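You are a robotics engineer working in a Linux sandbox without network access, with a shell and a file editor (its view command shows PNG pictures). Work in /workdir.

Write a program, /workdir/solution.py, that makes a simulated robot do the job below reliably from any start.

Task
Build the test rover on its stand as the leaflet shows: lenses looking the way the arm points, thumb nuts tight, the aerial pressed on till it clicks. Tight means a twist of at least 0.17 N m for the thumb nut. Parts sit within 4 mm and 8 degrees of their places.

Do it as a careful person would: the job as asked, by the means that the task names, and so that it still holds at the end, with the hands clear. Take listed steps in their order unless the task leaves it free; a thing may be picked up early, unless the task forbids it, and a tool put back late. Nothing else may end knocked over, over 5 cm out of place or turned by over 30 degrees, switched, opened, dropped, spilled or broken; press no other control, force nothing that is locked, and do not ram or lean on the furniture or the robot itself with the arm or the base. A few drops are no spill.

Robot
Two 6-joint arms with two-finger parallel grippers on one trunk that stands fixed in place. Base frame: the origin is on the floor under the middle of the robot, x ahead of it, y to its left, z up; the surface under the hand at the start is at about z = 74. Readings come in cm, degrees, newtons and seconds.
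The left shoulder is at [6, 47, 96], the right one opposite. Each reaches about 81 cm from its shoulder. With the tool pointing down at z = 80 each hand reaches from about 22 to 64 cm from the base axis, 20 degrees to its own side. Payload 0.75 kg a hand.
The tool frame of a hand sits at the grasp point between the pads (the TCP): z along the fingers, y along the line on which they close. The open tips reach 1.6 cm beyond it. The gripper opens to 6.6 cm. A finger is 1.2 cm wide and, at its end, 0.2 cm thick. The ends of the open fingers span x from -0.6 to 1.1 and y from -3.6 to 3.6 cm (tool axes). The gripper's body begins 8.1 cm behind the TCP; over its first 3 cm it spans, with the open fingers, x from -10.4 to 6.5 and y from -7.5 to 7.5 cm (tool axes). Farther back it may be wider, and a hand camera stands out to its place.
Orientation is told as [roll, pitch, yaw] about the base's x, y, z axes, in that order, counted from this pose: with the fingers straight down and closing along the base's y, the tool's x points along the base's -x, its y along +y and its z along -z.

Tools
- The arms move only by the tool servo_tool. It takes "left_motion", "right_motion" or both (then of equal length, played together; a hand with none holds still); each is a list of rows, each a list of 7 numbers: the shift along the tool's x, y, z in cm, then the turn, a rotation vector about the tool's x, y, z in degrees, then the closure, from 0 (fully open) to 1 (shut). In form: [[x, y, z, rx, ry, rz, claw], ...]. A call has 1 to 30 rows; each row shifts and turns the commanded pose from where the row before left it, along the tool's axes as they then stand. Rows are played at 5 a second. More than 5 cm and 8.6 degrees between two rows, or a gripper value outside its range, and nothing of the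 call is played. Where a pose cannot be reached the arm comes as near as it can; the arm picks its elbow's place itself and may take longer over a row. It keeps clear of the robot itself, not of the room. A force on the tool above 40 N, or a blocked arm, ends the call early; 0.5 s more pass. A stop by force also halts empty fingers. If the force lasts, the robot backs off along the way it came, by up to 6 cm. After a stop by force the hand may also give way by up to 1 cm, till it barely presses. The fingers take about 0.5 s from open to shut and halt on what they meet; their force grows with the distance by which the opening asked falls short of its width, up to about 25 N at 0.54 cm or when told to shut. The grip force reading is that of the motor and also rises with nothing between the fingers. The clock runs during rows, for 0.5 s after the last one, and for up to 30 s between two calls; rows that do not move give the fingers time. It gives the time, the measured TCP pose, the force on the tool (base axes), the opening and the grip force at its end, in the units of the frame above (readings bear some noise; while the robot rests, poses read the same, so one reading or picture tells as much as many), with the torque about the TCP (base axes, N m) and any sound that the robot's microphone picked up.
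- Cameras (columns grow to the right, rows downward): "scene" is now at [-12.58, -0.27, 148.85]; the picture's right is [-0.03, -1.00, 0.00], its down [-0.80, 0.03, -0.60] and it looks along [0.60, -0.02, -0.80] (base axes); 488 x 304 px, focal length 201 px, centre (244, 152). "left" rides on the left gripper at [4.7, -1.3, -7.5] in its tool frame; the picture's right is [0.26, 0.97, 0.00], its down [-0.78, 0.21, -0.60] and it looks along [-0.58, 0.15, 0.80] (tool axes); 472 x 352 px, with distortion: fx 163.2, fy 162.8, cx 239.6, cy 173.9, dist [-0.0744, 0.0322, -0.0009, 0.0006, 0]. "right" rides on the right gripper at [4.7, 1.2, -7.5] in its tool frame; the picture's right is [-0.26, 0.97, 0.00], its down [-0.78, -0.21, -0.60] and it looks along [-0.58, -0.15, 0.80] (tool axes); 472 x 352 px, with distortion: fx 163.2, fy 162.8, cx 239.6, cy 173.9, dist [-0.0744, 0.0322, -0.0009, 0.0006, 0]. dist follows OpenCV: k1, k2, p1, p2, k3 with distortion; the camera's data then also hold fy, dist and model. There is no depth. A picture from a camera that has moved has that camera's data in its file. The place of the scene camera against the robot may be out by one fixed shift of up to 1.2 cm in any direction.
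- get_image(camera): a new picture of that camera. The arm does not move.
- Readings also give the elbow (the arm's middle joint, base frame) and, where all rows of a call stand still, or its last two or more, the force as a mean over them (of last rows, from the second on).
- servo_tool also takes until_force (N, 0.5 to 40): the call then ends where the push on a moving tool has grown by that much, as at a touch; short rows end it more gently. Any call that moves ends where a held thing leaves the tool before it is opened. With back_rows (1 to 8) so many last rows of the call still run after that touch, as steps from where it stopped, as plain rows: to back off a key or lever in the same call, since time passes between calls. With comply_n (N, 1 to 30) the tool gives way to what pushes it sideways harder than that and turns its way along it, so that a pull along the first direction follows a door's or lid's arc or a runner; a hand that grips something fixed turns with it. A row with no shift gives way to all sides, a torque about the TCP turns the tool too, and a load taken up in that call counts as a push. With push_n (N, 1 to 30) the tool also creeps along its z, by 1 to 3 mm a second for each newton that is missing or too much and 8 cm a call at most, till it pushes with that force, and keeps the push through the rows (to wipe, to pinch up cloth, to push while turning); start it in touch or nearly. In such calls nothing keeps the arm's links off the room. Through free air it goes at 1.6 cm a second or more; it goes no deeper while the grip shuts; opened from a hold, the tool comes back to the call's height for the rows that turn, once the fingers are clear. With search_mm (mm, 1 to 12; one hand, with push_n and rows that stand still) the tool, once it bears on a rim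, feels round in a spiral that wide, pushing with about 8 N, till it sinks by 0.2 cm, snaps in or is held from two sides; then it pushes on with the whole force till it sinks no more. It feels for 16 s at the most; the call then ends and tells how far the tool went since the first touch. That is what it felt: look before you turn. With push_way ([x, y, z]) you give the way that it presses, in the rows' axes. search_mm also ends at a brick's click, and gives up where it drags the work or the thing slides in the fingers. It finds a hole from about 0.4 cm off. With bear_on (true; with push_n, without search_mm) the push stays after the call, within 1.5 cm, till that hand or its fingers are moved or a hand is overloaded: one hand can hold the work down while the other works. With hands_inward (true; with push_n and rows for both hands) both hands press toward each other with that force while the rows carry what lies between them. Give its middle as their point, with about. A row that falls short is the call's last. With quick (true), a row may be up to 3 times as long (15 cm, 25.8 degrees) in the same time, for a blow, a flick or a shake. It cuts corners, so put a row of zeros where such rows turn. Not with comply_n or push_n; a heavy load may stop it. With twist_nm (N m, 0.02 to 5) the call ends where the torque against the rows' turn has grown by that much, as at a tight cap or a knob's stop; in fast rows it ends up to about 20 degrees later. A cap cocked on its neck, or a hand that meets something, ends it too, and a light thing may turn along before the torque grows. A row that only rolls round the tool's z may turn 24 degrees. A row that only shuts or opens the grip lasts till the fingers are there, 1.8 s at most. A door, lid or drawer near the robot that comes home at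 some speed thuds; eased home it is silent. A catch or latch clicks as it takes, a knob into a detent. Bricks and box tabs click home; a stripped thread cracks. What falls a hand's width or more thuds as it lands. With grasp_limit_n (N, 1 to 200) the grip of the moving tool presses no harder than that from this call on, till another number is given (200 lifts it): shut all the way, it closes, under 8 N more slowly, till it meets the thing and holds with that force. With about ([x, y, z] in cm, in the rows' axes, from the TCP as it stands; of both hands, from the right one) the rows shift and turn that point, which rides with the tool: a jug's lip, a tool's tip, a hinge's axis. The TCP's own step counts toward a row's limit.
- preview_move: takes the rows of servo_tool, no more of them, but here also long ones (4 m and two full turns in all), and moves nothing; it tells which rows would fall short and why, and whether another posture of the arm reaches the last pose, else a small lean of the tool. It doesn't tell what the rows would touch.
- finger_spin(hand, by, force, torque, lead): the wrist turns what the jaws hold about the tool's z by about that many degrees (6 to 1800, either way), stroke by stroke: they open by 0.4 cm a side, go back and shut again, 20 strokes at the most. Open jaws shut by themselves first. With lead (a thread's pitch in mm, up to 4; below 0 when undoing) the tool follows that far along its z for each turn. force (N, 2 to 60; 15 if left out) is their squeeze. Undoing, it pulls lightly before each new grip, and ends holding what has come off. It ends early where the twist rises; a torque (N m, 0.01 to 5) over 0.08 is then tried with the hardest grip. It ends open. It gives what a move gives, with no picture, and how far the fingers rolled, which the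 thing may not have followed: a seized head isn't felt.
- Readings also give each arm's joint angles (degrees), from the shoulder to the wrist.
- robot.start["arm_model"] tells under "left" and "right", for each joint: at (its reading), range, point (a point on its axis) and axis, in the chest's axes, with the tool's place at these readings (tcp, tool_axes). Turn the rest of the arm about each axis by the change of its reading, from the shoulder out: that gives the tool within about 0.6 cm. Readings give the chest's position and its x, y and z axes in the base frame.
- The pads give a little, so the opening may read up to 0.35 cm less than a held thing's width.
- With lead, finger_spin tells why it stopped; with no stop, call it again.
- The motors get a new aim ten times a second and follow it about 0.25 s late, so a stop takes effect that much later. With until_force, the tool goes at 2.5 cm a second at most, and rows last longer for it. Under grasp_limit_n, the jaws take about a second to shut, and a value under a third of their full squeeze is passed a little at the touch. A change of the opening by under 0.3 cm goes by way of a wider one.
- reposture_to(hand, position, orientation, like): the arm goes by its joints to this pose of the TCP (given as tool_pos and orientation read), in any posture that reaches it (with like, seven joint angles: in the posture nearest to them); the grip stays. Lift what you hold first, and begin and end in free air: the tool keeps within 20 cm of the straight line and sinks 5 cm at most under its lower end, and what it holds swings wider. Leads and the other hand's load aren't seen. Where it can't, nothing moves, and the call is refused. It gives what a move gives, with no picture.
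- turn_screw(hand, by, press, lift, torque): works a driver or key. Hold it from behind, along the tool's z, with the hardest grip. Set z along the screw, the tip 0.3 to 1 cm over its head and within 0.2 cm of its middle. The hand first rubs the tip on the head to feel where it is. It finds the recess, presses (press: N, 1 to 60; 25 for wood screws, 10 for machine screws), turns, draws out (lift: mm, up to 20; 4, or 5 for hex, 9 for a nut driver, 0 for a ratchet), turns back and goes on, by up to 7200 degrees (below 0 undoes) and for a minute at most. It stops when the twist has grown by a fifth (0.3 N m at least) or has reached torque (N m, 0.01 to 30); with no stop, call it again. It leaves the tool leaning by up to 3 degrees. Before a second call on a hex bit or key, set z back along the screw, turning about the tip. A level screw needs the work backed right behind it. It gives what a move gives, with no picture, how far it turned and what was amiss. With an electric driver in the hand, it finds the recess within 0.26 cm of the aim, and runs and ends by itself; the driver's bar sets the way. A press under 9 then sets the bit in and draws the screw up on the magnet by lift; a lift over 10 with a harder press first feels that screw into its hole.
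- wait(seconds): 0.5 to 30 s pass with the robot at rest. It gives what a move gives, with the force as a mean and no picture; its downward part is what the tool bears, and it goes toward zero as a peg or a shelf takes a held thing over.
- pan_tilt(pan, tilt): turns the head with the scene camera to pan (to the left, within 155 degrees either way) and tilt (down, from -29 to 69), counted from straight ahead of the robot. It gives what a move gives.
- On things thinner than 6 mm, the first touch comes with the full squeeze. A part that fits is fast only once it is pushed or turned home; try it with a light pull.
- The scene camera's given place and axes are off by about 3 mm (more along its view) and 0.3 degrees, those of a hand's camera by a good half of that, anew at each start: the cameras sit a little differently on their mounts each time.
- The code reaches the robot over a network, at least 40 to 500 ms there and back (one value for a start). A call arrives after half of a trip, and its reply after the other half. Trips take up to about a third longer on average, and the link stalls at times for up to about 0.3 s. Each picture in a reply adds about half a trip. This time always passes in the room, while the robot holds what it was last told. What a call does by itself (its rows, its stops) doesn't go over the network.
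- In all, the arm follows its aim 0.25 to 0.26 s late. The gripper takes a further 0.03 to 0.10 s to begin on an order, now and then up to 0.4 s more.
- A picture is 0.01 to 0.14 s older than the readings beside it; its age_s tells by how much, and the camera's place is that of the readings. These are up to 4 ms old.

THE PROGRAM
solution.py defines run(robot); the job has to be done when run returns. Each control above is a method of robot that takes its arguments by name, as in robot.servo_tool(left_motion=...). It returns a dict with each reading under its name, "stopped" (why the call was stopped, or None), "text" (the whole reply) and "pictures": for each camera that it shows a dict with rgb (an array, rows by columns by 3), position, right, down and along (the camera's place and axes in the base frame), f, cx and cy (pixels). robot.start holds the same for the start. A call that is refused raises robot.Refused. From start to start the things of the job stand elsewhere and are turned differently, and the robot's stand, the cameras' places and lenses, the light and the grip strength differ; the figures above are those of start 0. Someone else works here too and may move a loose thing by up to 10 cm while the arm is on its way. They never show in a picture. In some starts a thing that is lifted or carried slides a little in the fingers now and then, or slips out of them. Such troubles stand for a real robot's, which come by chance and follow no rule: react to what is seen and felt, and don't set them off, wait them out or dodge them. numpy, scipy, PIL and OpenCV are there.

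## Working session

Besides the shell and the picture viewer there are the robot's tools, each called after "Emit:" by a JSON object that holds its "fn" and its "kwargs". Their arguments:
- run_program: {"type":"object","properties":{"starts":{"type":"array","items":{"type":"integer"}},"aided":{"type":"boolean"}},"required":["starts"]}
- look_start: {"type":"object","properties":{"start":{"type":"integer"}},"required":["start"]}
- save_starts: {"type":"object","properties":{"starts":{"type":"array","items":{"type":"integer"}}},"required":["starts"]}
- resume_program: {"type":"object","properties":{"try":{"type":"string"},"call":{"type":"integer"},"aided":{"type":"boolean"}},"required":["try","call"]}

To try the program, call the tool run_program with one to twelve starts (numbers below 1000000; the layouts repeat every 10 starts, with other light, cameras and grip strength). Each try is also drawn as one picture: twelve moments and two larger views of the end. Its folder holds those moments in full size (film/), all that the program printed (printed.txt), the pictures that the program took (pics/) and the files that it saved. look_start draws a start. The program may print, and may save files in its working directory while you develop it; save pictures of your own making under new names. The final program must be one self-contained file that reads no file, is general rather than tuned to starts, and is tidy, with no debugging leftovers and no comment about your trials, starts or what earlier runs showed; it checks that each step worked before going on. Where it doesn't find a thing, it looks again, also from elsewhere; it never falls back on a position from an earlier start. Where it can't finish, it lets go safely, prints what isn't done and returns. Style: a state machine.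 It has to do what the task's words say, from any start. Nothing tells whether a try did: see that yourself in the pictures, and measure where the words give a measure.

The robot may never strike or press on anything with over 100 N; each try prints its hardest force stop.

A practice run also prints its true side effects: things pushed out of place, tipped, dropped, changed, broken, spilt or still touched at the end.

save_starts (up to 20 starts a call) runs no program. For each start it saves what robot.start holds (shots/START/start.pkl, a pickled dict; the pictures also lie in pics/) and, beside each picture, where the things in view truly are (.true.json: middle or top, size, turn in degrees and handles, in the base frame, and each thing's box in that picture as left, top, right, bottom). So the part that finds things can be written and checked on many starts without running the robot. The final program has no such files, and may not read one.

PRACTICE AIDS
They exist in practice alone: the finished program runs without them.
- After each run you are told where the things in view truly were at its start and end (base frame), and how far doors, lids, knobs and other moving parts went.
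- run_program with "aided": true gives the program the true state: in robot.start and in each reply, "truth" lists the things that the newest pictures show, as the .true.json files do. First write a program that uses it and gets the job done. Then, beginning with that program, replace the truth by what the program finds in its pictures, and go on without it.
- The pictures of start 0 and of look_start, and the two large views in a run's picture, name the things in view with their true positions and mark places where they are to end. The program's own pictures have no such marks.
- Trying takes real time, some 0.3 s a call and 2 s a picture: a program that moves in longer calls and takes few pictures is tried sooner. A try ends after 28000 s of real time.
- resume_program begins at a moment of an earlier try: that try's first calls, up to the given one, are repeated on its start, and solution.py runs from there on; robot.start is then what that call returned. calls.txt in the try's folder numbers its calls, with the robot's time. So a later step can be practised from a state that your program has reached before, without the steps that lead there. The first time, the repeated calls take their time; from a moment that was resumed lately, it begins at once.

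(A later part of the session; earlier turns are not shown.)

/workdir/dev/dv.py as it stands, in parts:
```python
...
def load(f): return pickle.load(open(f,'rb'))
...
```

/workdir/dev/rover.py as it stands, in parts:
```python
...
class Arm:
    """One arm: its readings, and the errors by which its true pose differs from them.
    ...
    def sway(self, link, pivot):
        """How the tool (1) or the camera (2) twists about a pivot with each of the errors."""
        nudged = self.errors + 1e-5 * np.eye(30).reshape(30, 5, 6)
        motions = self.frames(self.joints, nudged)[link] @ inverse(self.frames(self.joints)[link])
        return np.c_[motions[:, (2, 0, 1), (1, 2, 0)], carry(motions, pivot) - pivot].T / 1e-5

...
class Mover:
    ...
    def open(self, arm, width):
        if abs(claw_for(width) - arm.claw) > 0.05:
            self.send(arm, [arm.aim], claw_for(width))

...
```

Emit:
{"fn": "run_program", "kwargs": {"starts": [100,104,105,106]}}

```text
start 100: the program ran to its end; ended at 614 s after 330 calls; force stops 0; side effects: rover leg4 is still touched; picture: runs/033_start100/film.png
truly, at the start (base frame, cm): rover chassis middle [41.9, 15.0, 78.1], turned -90.0 degrees; wheel leg middle [66.8, 22.5, 79.9], turned -7.0 degrees; wheel leg middle [56.8, 15.7, 80.4], turned -90.0 degrees; wheel leg middle [50.5, 5.3, 78.9], turned -174.0 degrees; wheel leg middle [53.5, 33.0, 78.8], turned -23.0 degrees; wheel leg middle [63.2, 15.7, 80.4], turned 90.0 degrees; wheel leg middle [63.2, 7.7, 80.4], turned 90.0 degrees; rover battery middle [44.5, -26.9, 76.5], turned -56.0 degrees; rover computer middle [38.3, -52.0, 76.5], turned 82.0 degrees; rover deck middle [60.5, -50.3, 76.3], turned -90.0 degrees; solar wing middle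 [47.3, -40.8, 76.7], turned -90.0 degrees; solar wing middle [47.3, -55.3, 76.7], turned -90.0 degrees; camera mast middle [39.0, -0.3, 80.8], turned -90.0 degrees; camera head middle [34.1, -10.0, 76.7], turned 167.0 degrees; dish aerial middle [32.3, -20.4, 76.3], turned -112.0 degrees; coring arm middle [35.8, -32.2, 75.9], turned 116.0 degrees
truly, at the end (base frame, cm): rover chassis middle [55.5, -17.5, 82.6], turned -90.0 degrees; wheel leg middle [66.4, 20.1, 79.8], turned -5.0 degrees; wheel leg middle [56.8, 15.7, 80.4], turned -90.0 degrees; wheel leg middle [46.7, 4.4, 77.4], turned 14.0 degrees; wheel leg middle [53.5, 33.0, 78.8], turned -23.0 degrees; wheel leg middle [58.7, 15.2, 91.3], turned 97.0 degrees; wheel leg middle [63.2, 7.6, 80.4], turned 89.0 degrees; rover battery middle [37.9, -60.4, 76.5], turned 0.0 degrees; rover computer middle [38.3, -52.0, 76.5], turned 82.0 degrees; rover deck middle [60.5, -50.3, 76.3], turned -90.0 degrees; solar wing middle [47.3, -40.8, 76.7], turned -90.0 degrees; solar wing middle [47.3, -55.3, 76.7], turned -90.0 degrees; camera mast middle [39.0, -0.3, 80.8], turned -90.0 degrees; camera head middle [34.1, -10.0, 76.7], turned 167.0 degrees; dish aerial middle [32.3, -20.4, 76.3], turned -112.0 degrees; coring arm middle [35.8, -32.2, 75.9], turned 120.0 degrees

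start 104: the program ran to its end; ended at 510 s after 253 calls; force stops 0; side effects: rover leg3 is still touched; picture: runs/033_start104/film.png
truly, at the start (base frame, cm): rover chassis middle [44.9, 9.4, 78.1], turned -85.0 degrees; wheel leg middle [56.8, 13.7, 80.4], turned -90.0 degrees; wheel leg middle [56.8, 5.7, 80.4], turned -90.0 degrees; wheel leg middle [56.8, -2.3, 80.4], turned -90.0 degrees; wheel leg middle [57.2, 22.0, 78.8], turned -93.0 degrees; wheel leg middle [63.2, 5.7, 80.4], turned 90.0 degrees; wheel leg middle [63.2, -2.3, 80.4], turned 90.0 degrees; rover battery middle [36.0, -62.0, 76.5], turned 19.0 degrees; rover computer middle [44.8, -25.7, 76.5], turned 4.0 degrees; rover deck middle [60.5, -60.3, 76.3], turned -90.0 degrees; solar wing middle [46.9, -56.7, 76.4], turned -112.0 degrees; solar wing middle [38.1, -74.3, 75.2], turned -88.0 degrees; camera mast middle [39.0, -10.3, 80.8], turned -90.0 degrees; camera head middle [45.6, -18.5, 76.7], turned 145.0 degrees; dish aerial middle [33.0, -39.2, 76.3], turned -4.0 degrees; coring arm middle [47.2, -38.9, 75.9], turned 153.0 degrees
truly, at the end (base frame, cm): rover chassis middle [55.5, -27.4, 82.6], turned -90.0 degrees; wheel leg middle [56.8, 13.7, 80.4], turned -90.0 degrees; wheel leg middle [56.8, 5.7, 80.4], turned -90.0 degrees; wheel leg middle [56.8, -2.3, 80.4], turned -90.0 degrees; wheel leg middle [49.7, 3.7, 109.3], turned 33.0 degrees; wheel leg middle [63.2, 5.7, 80.4], turned 90.0 degrees; wheel leg middle [63.2, -2.3, 80.4], turned 90.0 degrees; rover battery middle [36.0, -62.0, 76.5], turned 19.0 degrees; rover computer middle [38.1, -48.2, 76.5], turned 89.0 degrees; rover deck middle [60.5, -60.3, 76.3], turned -90.0 degrees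; solar wing middle [46.9, -56.7, 76.4], turned -112.0 degrees; solar wing middle [38.1, -74.3, 75.2], turned -88.0 degrees; camera mast middle [39.0, -10.3, 80.8], turned -90.0 degrees; camera head middle [46.8, -68.5, 76.9], turned 48.0 degrees; dish aerial middle [33.0, -39.2, 76.3], turned -4.0 degrees; coring arm middle [50.1, -8.2, 75.9], turned 169.0 degrees

start 105: the program ran to its end; ended at 396 s after 250 calls; force stops 2, the hardest at 40 N; side effects: rover leg3 on the floor; rover leg0 is still touched; picture: runs/033_start105/film.png
truly, at the start (base frame, cm): rover chassis middle [42.0, 15.0, 78.1], turned -90.0 degrees; wheel leg middle [56.8, 23.7, 80.4], turned -90.0 degrees; wheel leg middle [53.8, 12.6, 80.4], turned 133.0 degrees; wheel leg middle [45.2, -7.2, 79.8], turned -92.0 degrees; wheel leg middle [49.4, 31.5, 78.8], turned 97.0 degrees; wheel leg middle [65.0, 24.2, 80.4], turned -5.0 degrees; wheel leg middle [63.2, 7.7, 80.4], turned 90.0 degrees; rover battery middle [34.8, -60.1, 76.5], turned -112.0 degrees; rover computer middle [56.4, -33.4, 76.5], turned 115.0 degrees; rover deck middle [60.5, -50.3, 76.3], turned -90.0 degrees; solar wing middle [47.3, -40.8, 76.7], turned -90.0 degrees; solar wing middle [46.9, -56.0, 76.7], turned 84.0 degrees; camera mast middle [39.0, -0.3, 80.8], turned -90.0 degrees; camera head middle [36.4, -10.5, 76.7], turned -143.0 degrees; dish aerial middle [44.7, -23.2, 77.3], turned 87.0 degrees; coring arm middle [38.7, -34.9, 75.9], turned -107.0 degrees
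truly, at the end (base frame, cm): rover chassis middle [40.5, 15.3, 78.1], turned -89.0 degrees; wheel leg middle [47.1, 1.0, 101.8], turned 76.0 degrees; wheel leg middle [53.6, 11.4, 80.1], turned 130.0 degrees; wheel leg middle [44.2, 0.8, 77.4], turned 89.0 degrees; wheel leg middle [67.4, 24.2, 79.6], turned 0.0 degrees; wheel leg middle [61.5, 25.3, 78.4], turned 100.0 degrees; rover battery middle [34.8, -60.1, 76.5], turned -110.0 degrees; rover computer middle [55.8, -32.9, 76.5], turned 116.0 degrees; rover deck middle [60.2, -49.7, 76.3], turned -89.0 degrees; solar wing middle [46.9, -40.5, 76.7], turned -89.0 degrees; solar wing middle [46.8, -55.7, 76.7], turned 85.0 degrees; camera mast middle [37.7, -0.2, 80.8], turned -89.0 degrees; camera head middle [35.3, -10.5, 76.7], turned -142.0 degrees; dish aerial middle [38.1, -17.2, 77.3], turned -32.0 degrees; coring arm middle [38.2, -34.8, 75.9], turned -106.0 degrees; thumb nut middle [30.9, 9.5, 74.9], turned 17.0 degrees

start 106: the program ran to its end; ended at 902 s after 586 calls; force stops 0; side effects: rover leg0 on the floor; rover leg5 is still touched; picture: runs/033_start106/film.png
truly, at the start (base frame, cm): rover chassis middle [34.5, 33.9, 78.1], turned 73.0 degrees; wheel leg middle [52.1, 47.5, 78.8], turned 10.0 degrees; wheel leg middle [49.1, 37.5, 80.4], turned 109.0 degrees; wheel leg middle [47.5, 13.0, 77.8], turned -99.0 degrees; wheel leg middle [58.2, 38.7, 80.4], turned 90.0 degrees; wheel leg middle [58.2, 30.7, 80.4], turned 90.0 degrees; wheel leg middle [58.2, 22.7, 80.4], turned 90.0 degrees; rover battery middle [51.4, -20.2, 76.5], turned -16.0 degrees; rover computer middle [30.9, -49.4, 76.1], turned -83.0 degrees; rover deck middle [55.5, -35.3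, 76.3], turned -90.0 degrees; solar wing middle [42.3, -25.8, 76.7], turned -90.0 degrees; solar wing middle [42.3, -40.3, 76.7], turned -90.0 degrees; camera mast middle [34.0, 14.7, 80.8], turned -90.0 degrees; camera head middle [36.8, 9.1, 76.7], turned 119.0 degrees; dish aerial middle [39.7, -15.9, 77.3], turned 177.0 degrees; coring arm middle [29.5, -32.7, 75.9], turned 23.0 degrees
truly, at the end (base frame, cm): rover chassis middle [50.5, -2.5, 82.6], turned -89.0 degrees; wheel leg middle [42.8, -9.7, 80.5], turned -89.0 degrees; wheel leg middle [58.4, -1.6, 80.5], turned 91.0 degrees; wheel leg middle [42.7, -1.9, 80.5], turned -89.0 degrees; wheel leg middle [58.2, 30.7, 80.4], turned 90.0 degrees; wheel leg middle [58.0, 5.8, 86.5], turned 91.0 degrees; rover battery middle [51.4, -20.2, 76.5], turned -17.0 degrees; rover computer middle [30.9, -49.4, 76.1], turned -84.0 degrees; rover deck middle [55.5, -35.3, 76.3], turned -90.0 degrees; solar wing middle [42.3, -25.8, 76.7], turned -90.0 degrees; solar wing middle [42.3, -40.3, 76.7], turned -90.0 degrees; camera mast middle [34.0, 14.7, 80.8], turned -91.0 degrees; camera head middle [42.9, 20.6, 76.7], turned 135.0 degrees; dish aerial middle [39.7, -15.9, 77.3], turned 177.0 degrees; coring arm middle [29.5, -32.7, 75.9], turned 23.0 degrees; thumb nut middle [61.4, -4.6, 76.2], turned 124.0 degrees
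```

```bash
cd /workdir/dev; for s in 100 104 105 106; do echo == $s; ./sm 033s$s; done
```

```text
== 100
160 SEATED? chassis [-0. .2 -.3 .04 -.06 -.04]
170 TEXT ['left hand out of reach, approached as far as the arm can: row 18 (row 18: joint 6 at its end (1 is at the shoulder); short by .6 cm and 6.0
170 TROUBLE the arm fell short in ['pick', 'take', 'travel', 'trace', 'send', 'call']
194 TEXT ['left hand out of reach, approached as far as the arm can: row 8 (row 8: joint 4 at its end (1 is at the shoulder); short by 1.0 cm and 4.0 
194 TROUBLE the arm fell short in ['hand_over', 'travel', 'trace', 'send', 'call']
197 TEXT ['left hand out of reach, approached as far as the arm can: row 3 (row 3: joint 4 at its end (1 is at the shoulder); short by .8 cm and 3.0 d
197 TROUBLE the arm fell short in ['hand_over', 'travel', 'trace', 'send', 'call']
200 TEXT ['left hand out of reach, approached as far as the arm can: row 3 (row 3: joint 4 at its end (1 is at the shoulder); short by .8 cm and 3.0 d
200 TROUBLE the arm fell short in ['hand_over', 'travel', 'trace', 'send', 'call']
203 TEXT ['left hand out of reach, approached as far as the arm can: row 3 (row 3: joint 4 at its end (1 is at the shoulder); short by 1.0 cm and 3.0 
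203 TROUBLE the arm fell short in ['hand_over', 'travel', 'trace', 'send', 'call']
254 TEXT ['left hand out of reach, approached as far as the arm can: row 10 (row 10: joint 4 at its end (1 is at the shoulder); short by .4 cm and 3.0
254 TROUBLE the arm fell short in ['hand_over', 'travel', 'trace', 'send', 'call']
257 TEXT ['left hand out of reach, approached as far as the arm can: row 5 (row 5: joint 4 at its end (1 is at the shoulder); short by 2.6 cm and 9.0 
257 TROUBLE the arm fell short in ['hand_over', 'travel', 'trace', 'send', 'call']
260 TEXT ['left hand out of reach, approached as far as the arm can: row 5 (row 5: joint 4 at its end (1 is at the shoulder); short by 1.6 cm and 5.0 
260 TROUBLE the arm fell short in ['hand_over', 'travel', 'trace', 'send', 'call']
263 TEXT ['left hand out of reach, approached as far as the arm can: row 5 (row 5: joint 4 at its end (1 is at the shoulder); short by 1.7 cm and 5.0 
263 TROUBLE the arm fell short in ['hand_over', 'travel', 'trace', 'send', 'call']
296 TEXT ['left hand out of reach, approached as far as the arm can: row 9 (row 9: joint 4 at its end (1 is at the shoulder); short by 2.2 cm and 9.0 
296 TROUBLE the arm fell short in ['choose', 'follow_up', 'inspect', 'view', 'travel', 'trace', 'send', 'call']
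302 TEXT ['left hand out of reach, approached as far as the arm can: row 6 (row 6: joint 4 at its end (1 is at the shoulder); short by .8 cm and 3.0 d
302 TROUBLE the arm fell short in ['inspect', 'inspect', 'view', 'travel', 'trace', 'send', 'call']
320 TEXT ['left hand out of reach, approached as far as the arm can: row 7 (row 7: joint 4 at its end (1 is at the shoulder); short by 1.7 cm and 6.0 
320 TROUBLE the arm fell short in ['hand_over', 'travel', 'trace', 'send', 'call']
323 TEXT ['left hand out of reach, approached as far as the arm can: row 1 (row 1: joint 4 at its end (1 is at the shoulder); short by .7 cm and 3.0 d
323 TROUBLE the arm fell short in ['hand_over', 'travel', 'trace', 'send', 'call']
326 TEXT ['left hand out of reach, approached as far as the arm can: row 2 (row 2: joint 4 at its end (1 is at the shoulder); short by 2.6 cm and 9.0 
326 TROUBLE the arm fell short in ['hand_over', 'travel', 'trace', 'send', 'call']
329 TEXT ['left hand out of reach, approached as far as the arm can: row 2 (row 2: joint 4 at its end (1 is at the shoulder); short by 2.4 cm and 9.0 
329 TROUBLE the arm fell short in ['hand_over', 'travel', 'trace', 'send', 'call']
329 END cpu 115
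  File "/workdir/dev/rover.py", line 2085, in run
    DEV_TROUBLE(trouble)  # DEV
    ~~~~~~~~~~~^^^^^^^^^
  File "/workdir/dev/harness.py", line 124, in tr
    if G['tr']>G.get('most',99): raise SystemError
                                 ^^^^^^^^^^^^^^^^^
SystemError
== 104
199 SEATED? chassis [-0. -.1 .1 -.06 .03 .07]
217 TEXT ['left hand out of reach, approached as far as the arm can: row 24 (row 24: joint 6 at its end (1 is at the shoulder); short by .5 cm and 8.0
217 TROUBLE the arm fell short in ['hand_over', 'travel', 'trace', 'send', 'call']
220 TEXT ['left hand out of reach, approached as far as the arm can: row 2 (row 2: joint 6 at its end (1 is at the shoulder); short by .3 cm and 4.0 d
220 TROUBLE the arm fell short in ['hand_over', 'travel', 'trace', 'send', 'call']
223 TEXT ['left hand out of reach, approached as far as the arm can: row 2 (row 2: joint 4, 6 at its end (1 is at the shoulder); short by .6 cm and 7.
223 TROUBLE the arm fell short in ['hand_over', 'travel', 'trace', 'send', 'call']
226 TEXT ['left hand out of reach, approached as far as the arm can: row 2 (row 2: joint 4, 6 at its end (1 is at the shoulder); short by .9 cm and 10
226 TROUBLE the arm fell short in ['hand_over', 'travel', 'trace', 'send', 'call']
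229 TEXT ['left hand out of reach, approached as far as the arm can: row 2 (row 2: joint 4, 6 at its end (1 is at the shoulder); short by 3.2 cm and 9
229 TROUBLE the arm fell short in ['hand_over', 'travel', 'trace', 'send', 'call']
232 TEXT ['left hand out of reach, approached as far as the arm can: row 1 (row 1: joint 4, 6 at its end (1 is at the shoulder); short by .8 cm and 2.
232 TROUBLE the arm fell short in ['hand_over', 'travel', 'trace', 'send', 'call']
235 TEXT ['left hand out of reach, approached as far as the arm can: row 2 (row 2: joint 4, 6 at its end (1 is at the shoulder); short by 3.4 cm and 8
235 TROUBLE the arm fell short in ['hand_over', 'travel', 'trace', 'send', 'call']
238 TEXT ['left hand out of reach, approached as far as the arm can: row 1 (row 1: joint 4, 6 at its end (1 is at the shoulder); short by .8 cm and 2.
238 TROUBLE the arm fell short in ['hand_over', 'travel', 'trace', 'send', 'call']
241 TEXT ['left hand out of reach, approached as far as the arm can: row 1 (row 1: joint 4, 6 at its end (1 is at the shoulder); short by .8 cm and 2.
241 TROUBLE the arm fell short in ['hand_over', 'travel', 'trace', 'send', 'call']
244 TEXT ['left hand out of reach, approached as far as the arm can: row 1 (row 1: joint 4, 6 at its end (1 is at the shoulder); short by .8 cm and 2.
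244 TROUBLE the arm fell short in ['hand_over', 'travel', 'trace', 'send', 'call']
244 END cpu 117
Not done: 1 x deck
Not done: 2 x thumb nut
Not done: 2 x solar wing
Not done: 1 x mast
Not done: 1 x red aerial
Not done: 1 x dish
Not done: 1 x camera head
== 105
119 TEXT ['left hand out of reach, approached as far as the arm can: row 7 (row 7: joint 4 at its end (1 is at the shoulder); short by 1.0 cm and 5.0 
119 TROUBLE the arm fell short in ['choose', 'follow_up', 'inspect', 'view', 'travel', 'trace', 'send', 'call']
123 TEXT ['left hand out of reach, approached as far as the arm can: row 5 (row 5: joint 4 at its end (1 is at the shoulder); short by 1.6 cm and 8.0 
123 TROUBLE the arm fell short in ['choose', 'follow_up', 'inspect', 'view', 'travel', 'trace', 'send', 'call']
125 TEXT ['left hand out of reach, approached as far as the arm can: row 4 (row 4: joint 4 at its end (1 is at the shoulder); short by 1.0 cm and 3.0 
125 TROUBLE the arm fell short in ['inspect', 'inspect', 'view', 'travel', 'trace', 'send', 'call']
125 SEARCH None (-.44, -.48)
137 TEXT ['left hand out of reach, approached as far as the arm can: row 8 (row 8: joint 4 at its end (1 is at the shoulder); short by 1.0 cm and 3.0 
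137 TROUBLE the arm fell short in ['search', 'sweep', 'view', 'park', 'travel', 'trace', 'send', 'call']
143 TEXT ['left hand out of reach, approached as far as the arm can: row 9 (row 9: joint 4 at its end (1 is at the shoulder); short by 2.5 cm and 9.0 
143 TROUBLE the arm fell short in ['inspect', 'inspect', 'view', 'travel', 'trace', 'send', 'call']
157 TROUBLE stopped in row 6 (left hand): the force on the tool passed its limit at 40 N (the readings are from after the stop); the commanded pose is
160 TEXT ['heard: thud']
161 TROUBLE stopped in row 6 (left hand): the force on the tool passed its limit at 40 N (the readings are from after the stop); the commanded pose is
163 in_hand True [-1.1 -15.2 -3. .03 -.15 -.12] [.65 .96 .84 .8 .54]
164 TROUBLE it has turned in the fingers in ['recover', 'watch']
168 TEXT ['left hand out of reach, approached as far as the arm can: row 13 (row 13: joint 4 at its end (1 is at the shoulder); short by 3.5 cm and 8.
168 TROUBLE the arm fell short in ['hand_over', 'travel', 'trace', 'send', 'call']
208 TEXT ['left hand out of reach, approached as far as the arm can: row 4 (row 4: joint 4 at its end (1 is at the shoulder); short by .7 cm and 4.0 d
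208 TROUBLE the arm fell short in ['choose', 'follow_up', 'inspect', 'view', 'travel', 'trace', 'send', 'call']
215 TEXT ['left hand out of reach, approached as far as the arm can: row 12 (row 12: joint 4 at its end (1 is at the shoulder); short by .4 cm and 5.0
215 TROUBLE the arm fell short in ['pick', 'take', 'travel', 'trace', 'send', 'call']
224 TEXT ['left hand out of reach, approached as far as the arm can: row 18 (row 18: joint 4 at its end (1 is at the shoulder); short by .5 cm and 4.0
224 TROUBLE the arm fell short in ['pick', 'take', 'travel', 'trace', 'send', 'call']
238 TEXT ['left hand out of reach, approached as far as the arm can: row 24 (row 24: joint 6 at its end (1 is at the shoulder); short by .2 cm and 4.0
238 TROUBLE the arm fell short in ['fit', 'lower', 'travel', 'trace', 'send', 'call']
241 TEXT ['left hand out of reach, approached as far as the arm can: row 2 (row 2: joint 6 at its end (1 is at the shoulder); short by .5 cm and 6.0 d
241 TROUBLE the arm fell short in ['fit', 'lower', 'travel', 'trace', 'send', 'call']
244 TEXT ['left hand out of reach, approached as far as the arm can: row 2 (row 2: joint 6 at its end (1 is at the shoulder); short by .7 cm and 8.0 d
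244 TROUBLE the arm fell short in ['fit', 'lower', 'travel', 'trace', 'send', 'call']
244 END cpu 99
  File "/workdir/dev/rover.py", line 2085, in run
    DEV_TROUBLE(trouble)  # DEV
    ~~~~~~~~~~~^^^^^^^^^
  File "/workdir/dev/harness.py", line 124, in tr
    if G['tr']>G.get('most',99): raise SystemError
                                 ^^^^^^^^^^^^^^^^^
SystemError
== 106
41 TEXT ['heard: thud, thud']
203 TEXT ['left hand out of reach, approached as far as the arm can: row 11 (row 11: joint 4 at its end (1 is at the shoulder); short by 1.2 cm and 5.
203 TROUBLE the arm fell short in ['choose', 'follow_up', 'inspect', 'view', 'travel', 'trace', 'send', 'call']
205 TEXT ['left hand out of reach, approached as far as the arm can: row 3 (row 3: joint 4 at its end (1 is at the shoulder); short by 1.2 cm and 5.0 
205 TROUBLE the arm fell short in ['inspect', 'inspect', 'view', 'travel', 'trace', 'send', 'call']
207 TEXT ['left hand out of reach, approached as far as the arm can: row 17 (row 17: joint 4, 6 at its end (1 is at the shoulder); short by .5 cm and 
207 TROUBLE the arm fell short in ['inspect', 'inspect', 'view', 'travel', 'trace', 'send', 'call']
245 SEATED? chassis [.1 -.3 .2 -.08 -.02 .06]
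250 TEXT ['left hand out of reach, approached as far as the arm can: row 8 (row 8: joint 6 at its end (1 is at the shoulder); short by .6 cm and 2.0 d
250 TROUBLE the arm fell short in ['choose', 'follow_up', 'inspect', 'view', 'travel', 'trace', 'send', 'call']
323 SEATED? wheel leg [-0. -1.2 .3 .01 .04 -.1]
379 in_hand True [1.2 -14.6 -.9 .05 .13 -.62] [.58 .7 .66 .25 .55]
380 TROUBLE it has turned in the fingers in ['fit', 'lower', 'push_home', 'watch']
412 TEXT ['left hand out of reach, approached as far as the arm can: row 14 (row 14: joint 4 at its end (1 is at the shoulder); short by 1.5 cm and 5.
412 TROUBLE the arm fell short in ['hand_over', 'park', 'travel', 'trace', 'send', 'call']
419 TEXT ['left hand out of reach, approached as far as the arm can: row 18 (row 18: joint 6 at its end (1 is at the shoulder); short by 3.6 cm and 7.
419 TROUBLE the arm fell short in ['fit', 'lower', 'watch', 'view', 'travel', 'trace', 'send', 'call']
453 SEATED? wheel leg [.4 1. -.6 -.02 .07 .03]
488 SEATED? wheel leg [.1 -1.3 -.5 .05 -.04 .22]
520 in_hand True [-1.5 24.5 -1.7 -.21 .1 -.18] [.66 .88 .82 .89 .9]
521 TROUBLE it has turned in the fingers in ['fit', 'lower', 'push_home', 'watch']
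561 END cpu 135
  File "/workdir/dev/rover.py", line 1795, in call
    self.reply = getattr(self.robot, control)(**arguments)
                 ~~~~~~~~~~~~~~~~~~~~~~~~~~~~^^^^^^^^^^^^^
  File "/workdir/dev/harness.py", line 17, in f
    if G['t']>G.get('until',9999): raise SystemError
                                   ^^^^^^^^^^^^^^^^^
SystemError
```

```bash
cd /workdir/dev; sed -n 158,172p ../runs/033_start100/calls.txt | cut -c1-420; ./l2 033s100 150 200 "PLAN|CHOOSE"; ls ../runs/033_start100 | grep -v "^p[0-9]\|^ck"
```

```text
158 305.8 s servo_tool
159 308.2 s servo_tool
160 308.6 s get_image
161 314.8 s servo_tool
162 318.5 s servo_tool
163 318.9 s get_image
164 324.1 s reposture_to
165 326.1 s servo_tool
166 326.5 s get_image
167 330.3 s servo_tool
168 330.7 s get_image
169 334.8 s servo_tool
170 339.5 s servo_tool
171 344.4 s reposture_to
172 348.1 s servo_tool
151 sink r to 0,0 : 12,-23,180 -6,-7,131 -22,1,88 -12,-1,74 -2,-2,53 0,2,22 lag .18/0.42 [.3 .1 .2]
155 sink r to 0,0 : 3,1,-6 8,3,-5 21,9,-2 24,11,0 lag .89/0.56 [1.2 -.4 -.3]
156 look 47 right .87 c.1 .02 .90/234 m[-1.3 .7 .2 -.04 .01 -.13] 
156 CHECK chassis (-.44, -.48)
160 look 48 right .79 c.1 .09 .83/402 m[-0. -0. -.1 -.02 -.08 .07] 
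160 SEATED? chassis [-0. .2 -.3 .04 -.06 -.04]
160 INSPECT wheel leg (7.8, 5.53)
161 travel right [0 -25 100 0 100 -91] dq [-.05 -.14 -.03 .11 -.02 -.09]
162 travel left [-31 31 77 21 45 138] dq [.08 .09 -.3 .24 -.1 -.14]
163 look 49 left .79 c.2 .08
165 travel left [-45 50 49 45 75 130] dq [-.06 -.53 .44 -.12 -.28 -.03]
166 look 50 left .70 c.6 .30
167 travel left [-68 38 61 41 81 109] dq [-.05 -.01 .29 -.14 -.04 .22]
168 look 51 left .84 c.6 .20
168 admit wheel leg [-9.1 20.8 1.7] .66 up -.29
168 route 19.6 (0.3s) [('left', 2.15, 'REST', 'tilt 52'), ('right', 2.15, 'SEAT', 'tilt 22')]
168 PICK wheel leg (7.8, 5.53)
170 TEXT ['left hand out of reach, approached as far as the arm can: row 18 (row 18: joint 6 at its end (1 is at the shoulder); short by .6 
170 TROUBLE the arm fell short in ['pick', 'take', 'travel', 'trace', 'send', 'call']
170 RECOVER wheel leg (7.8, 5.53)
172 travel left [-36 30 72 -15 62 -26] dq [-0. -.36 .25 .03 -.4 .22]
174 look 52 left .81 c.1 .09
175 travel left [-20 49 48 -43 87 -8] dq [.06 -.73 .88 .03 -.36 .17]
176 look 53 left .84 c.2 .08
177 travel left [-59 43 47 22 84 -77] dq [-.05 -.11 .04 -.14 -.51 -.1]
178 look 54 left .85 c.2 .09
179 travel left [16 40 56 -39 94 -146] dq [.16 .22 .19 -.16 .3 .42]
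180 look 55 left .82 c.2 .11
180 route 43.8 (1.0s) [('left', 2.15, 'AIR', 'tilt 86'), ('right', 2.7, 'AIR', 'tilt 90'), ('left', 2.7, 'AIR', 'tilt 36'), ('right', 2.15, 
180 PICK wheel leg (-7.8, 5.53)
183 travel left [-36 41 67 29 45 125] dq [.11 -.33 .45 .19 -.46 -.45]
184 look 56 left .80 c.2 .07 .88/111 m[-.4 0. -.2 -.02 -.04 -.01] 
186 approach l err [-0. 0. -.1 -.1 .03 -.09]
187 look 57 left .80 c.8 .16 .89/103 m[.3 -.1 .5 .04 .01 -.01] 
190 approach l err [-.1 -.3 0. -.04 -.06 .08]
193 look 58 left .83 c.4 .03 .87/56 m[-1.8 -.1 -.7 -.12 -.16 -.02] 
193 route 43.3 (0.7s) [('left', 2.07, 'AIR', 'tilt 86'), ('right', 2.7, 'AIR', 'tilt 90'), ('left', 2.7, 'AIR', 'tilt 36'), ('right', 2.15, 
193 HAND_OVER wheel leg (-7.8, 5.53)
194 TEXT ['left hand out of reach, approached as far as the arm can: row 8 (row 8: joint 4 at its end (1 is at the shoulder); short by 1.0 c
194 TROUBLE the arm fell short in ['hand_over', 'travel', 'trace', 'send', 'call']
194 RECOVER wheel leg (-7.8, 5.53)
195 look 59 left .76 c.4 .07 .60/72 m[-.9 -.5 -1.2 -.01 .02 .03] 
195 in_hand False [0. 0. 0. 0. 0. 0.] [.59 .61 .67 .43 .57]
195 route 43.4 (0.8s) [('left', 2.07, 'AIR', 'tilt 86'), ('right', 2.7, 'AIR', 'tilt 90'), ('left', 2.7, 'AIR', 'tilt 36'), ('right', 2.15, 
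195 HAND_OVER wheel leg (-7.8, 5.53)
197 TEXT ['left hand out of reach, approached as far as the arm can: row 3 (row 3: joint 4 at its end (1 is at the shoulder); short by .8 cm
197 TROUBLE the arm fell short in ['hand_over', 'travel', 'trace', 'send', 'call']
197 RECOVER wheel leg (-7.8, 5.53)
198 look 60 left .75 c.2 .03 .50/63 m[-.4 -2.5 1.9 .18 -.06 -.01] 
198 in_hand False [0. 0. 0. 0. 0. 0.] [.56 .56 .46 .39 .48]
198 route 43.3 (0.6s) [('left', 2.07, 'AIR', 'tilt 89'), ('right', 2.7, 'AIR', 'tilt 90'), ('left', 2.7, 'AIR', 'tilt 36'), ('right', 2.15, 
198 HAND_OVER wheel leg (-7.8, 5.53)
200 TEXT ['left hand out of reach, approached as far as the arm can: row 3 (row 3: joint 4 at its end (1 is at the shoulder); short by .8 cm
200 TROUBLE the arm fell short in ['hand_over', 'travel', 'trace', 'send', 'call']
200 RECOVER wheel leg (-7.8, 5.53)
calls.txt
film
film.png
moves.pkl
pics
printed.txt
solution.py
```

```bash
cd /workdir/dev; cat > t4.py <<'E'
from harness import *
st=pickle.load(open('/workdir/shots/0/start.pkl','rb'))
for side in('left','right'):
    a=Arm(side,st,np.eye(4)); print(side,a.joints,st[side+'_joint angles'])
    m=st['arm_model'][side]
    for j in m['joints']: print('  ',j)
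    S=a.sway(1,np.zeros(3))[:3,:6]; print(np.degrees(S.T).round(2).tolist())
E
./py t4.py
```

```text
left [-54.43  28.61  64.53  -0.01  88.21 -54.22] [54.4, 28.7, 0.0, 64.4, 0.0, 88.3, 54.2]Traceback (most recent call last):
  File "/workdir/dev/t4.py", line 6, in <module>
    for j in m['joints']: print('  ',j)
             ~^^^^^^^^^^
KeyError: 'joints'
```

```bash
cd /workdir/dev; sed -i "s/for j in m\['joints'\]: print('  ',j)/print(m)/" t4.py; ./py t4.py
```

```text
left [-54.43  28.61  64.53  -0.01  88.21 -54.22] [54.4, 28.7, 0.0, 64.4, 0.0, 88.3, 54.2]
{'at': [54.44, 28.67, 0.0, 64.44, 0.0, 88.25, 54.15], 'range': [[-175.0, 175.0], [-104.0, 70.0], [0.0, 0.0], [2.0, 178.0], [-175.0, 175.0], [-105.0, 126.0], [-175.0, 175.0]], 'point': [[6.0, 47.0, -4.8], [6.0, 47.0, 0.0], [6.0, 47.0, 0.0], [17.41, 31.04, 23.47], [29.02, 14.79, 22.38], [34.83, 6.67, 21.84], [34.68, 6.87, 11.37]], 'axis': [[0.0, 0.0, -1.0], [0.8135, 0.5815, 0.0], [0.0, 0.0, 0.0], [0.8135, 0.5815, 0.0], [-0.5807, 0.8123, 0.0542], [0.8135, 0.5815, -0.0001], [0.0138, -0.0192, 0.9997]], 'slides': [False, False, False, False, False, False, False], 'tcp': [34.56, 7.05, 1.87], 'tool_axes': [[-0.9999, 0.0041, 0.0131], [0.0044, 0.9998, 0.0192], [-0.013, 0.0192, -0.9997]]}
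[[0.0, 0.0, 1.0], [0.81, 0.58, 0.0], [0.81, 0.58, 0.0], [0.58, -0.81, -0.05], [0.81, 0.58, -0.0], [-0.01, 0.02, -1.0]]
right [39.33  2.38 80.3  -0.18 98.36 39.2 ] [39.3, 2.4, 0.0, 80.2, -0.1, 98.4, 39.2]
{'at': [39.29, 2.44, 0.0, 80.22, -0.1, 98.41, 39.17], 'range': [[-175.0, 175.0], [-104.0, 70.0], [0.0, 0.0], [2.0, 178.0], [-175.0, 175.0], [-105.0, 126.0], [-175.0, 175.0]], 'point': [[6.0, -47.0, -4.81], [6.0, -47.0, 0.0], [6.0, -47.0, 0.0], [11.59, -42.42, 29.72], [26.95, -29.86, 32.27], [34.62, -23.58, 33.55], [34.48, -23.72, 23.08]], 'axis': [[0.0, 0.0, 1.0], [-0.6332, 0.774, 0.0], [0.0, 0.0, 0.0], [-0.6332, 0.774, 0.0], [0.7676, 0.628, 0.1278], [-0.633, 0.7741, -0.0017], [-0.0134, -0.0132, -0.9998]], 'slides': [False, False, False, False, False, False, False], 'tcp': [34.36, -23.85, 13.58], 'tool_axes': [[-0.9999, -0.0009, 0.0126], [-0.0011, 0.9999, -0.0132], [-0.0126, -0.0132, -0.9998]]}
[[-0.0, -0.0, 1.0], [-0.63, 0.77, -0.0], [-0.63, 0.77, -0.0], [0.77, 0.63, 0.13], [-0.63, 0.77, -0.0], [-0.01, -0.01, -1.0]]
```

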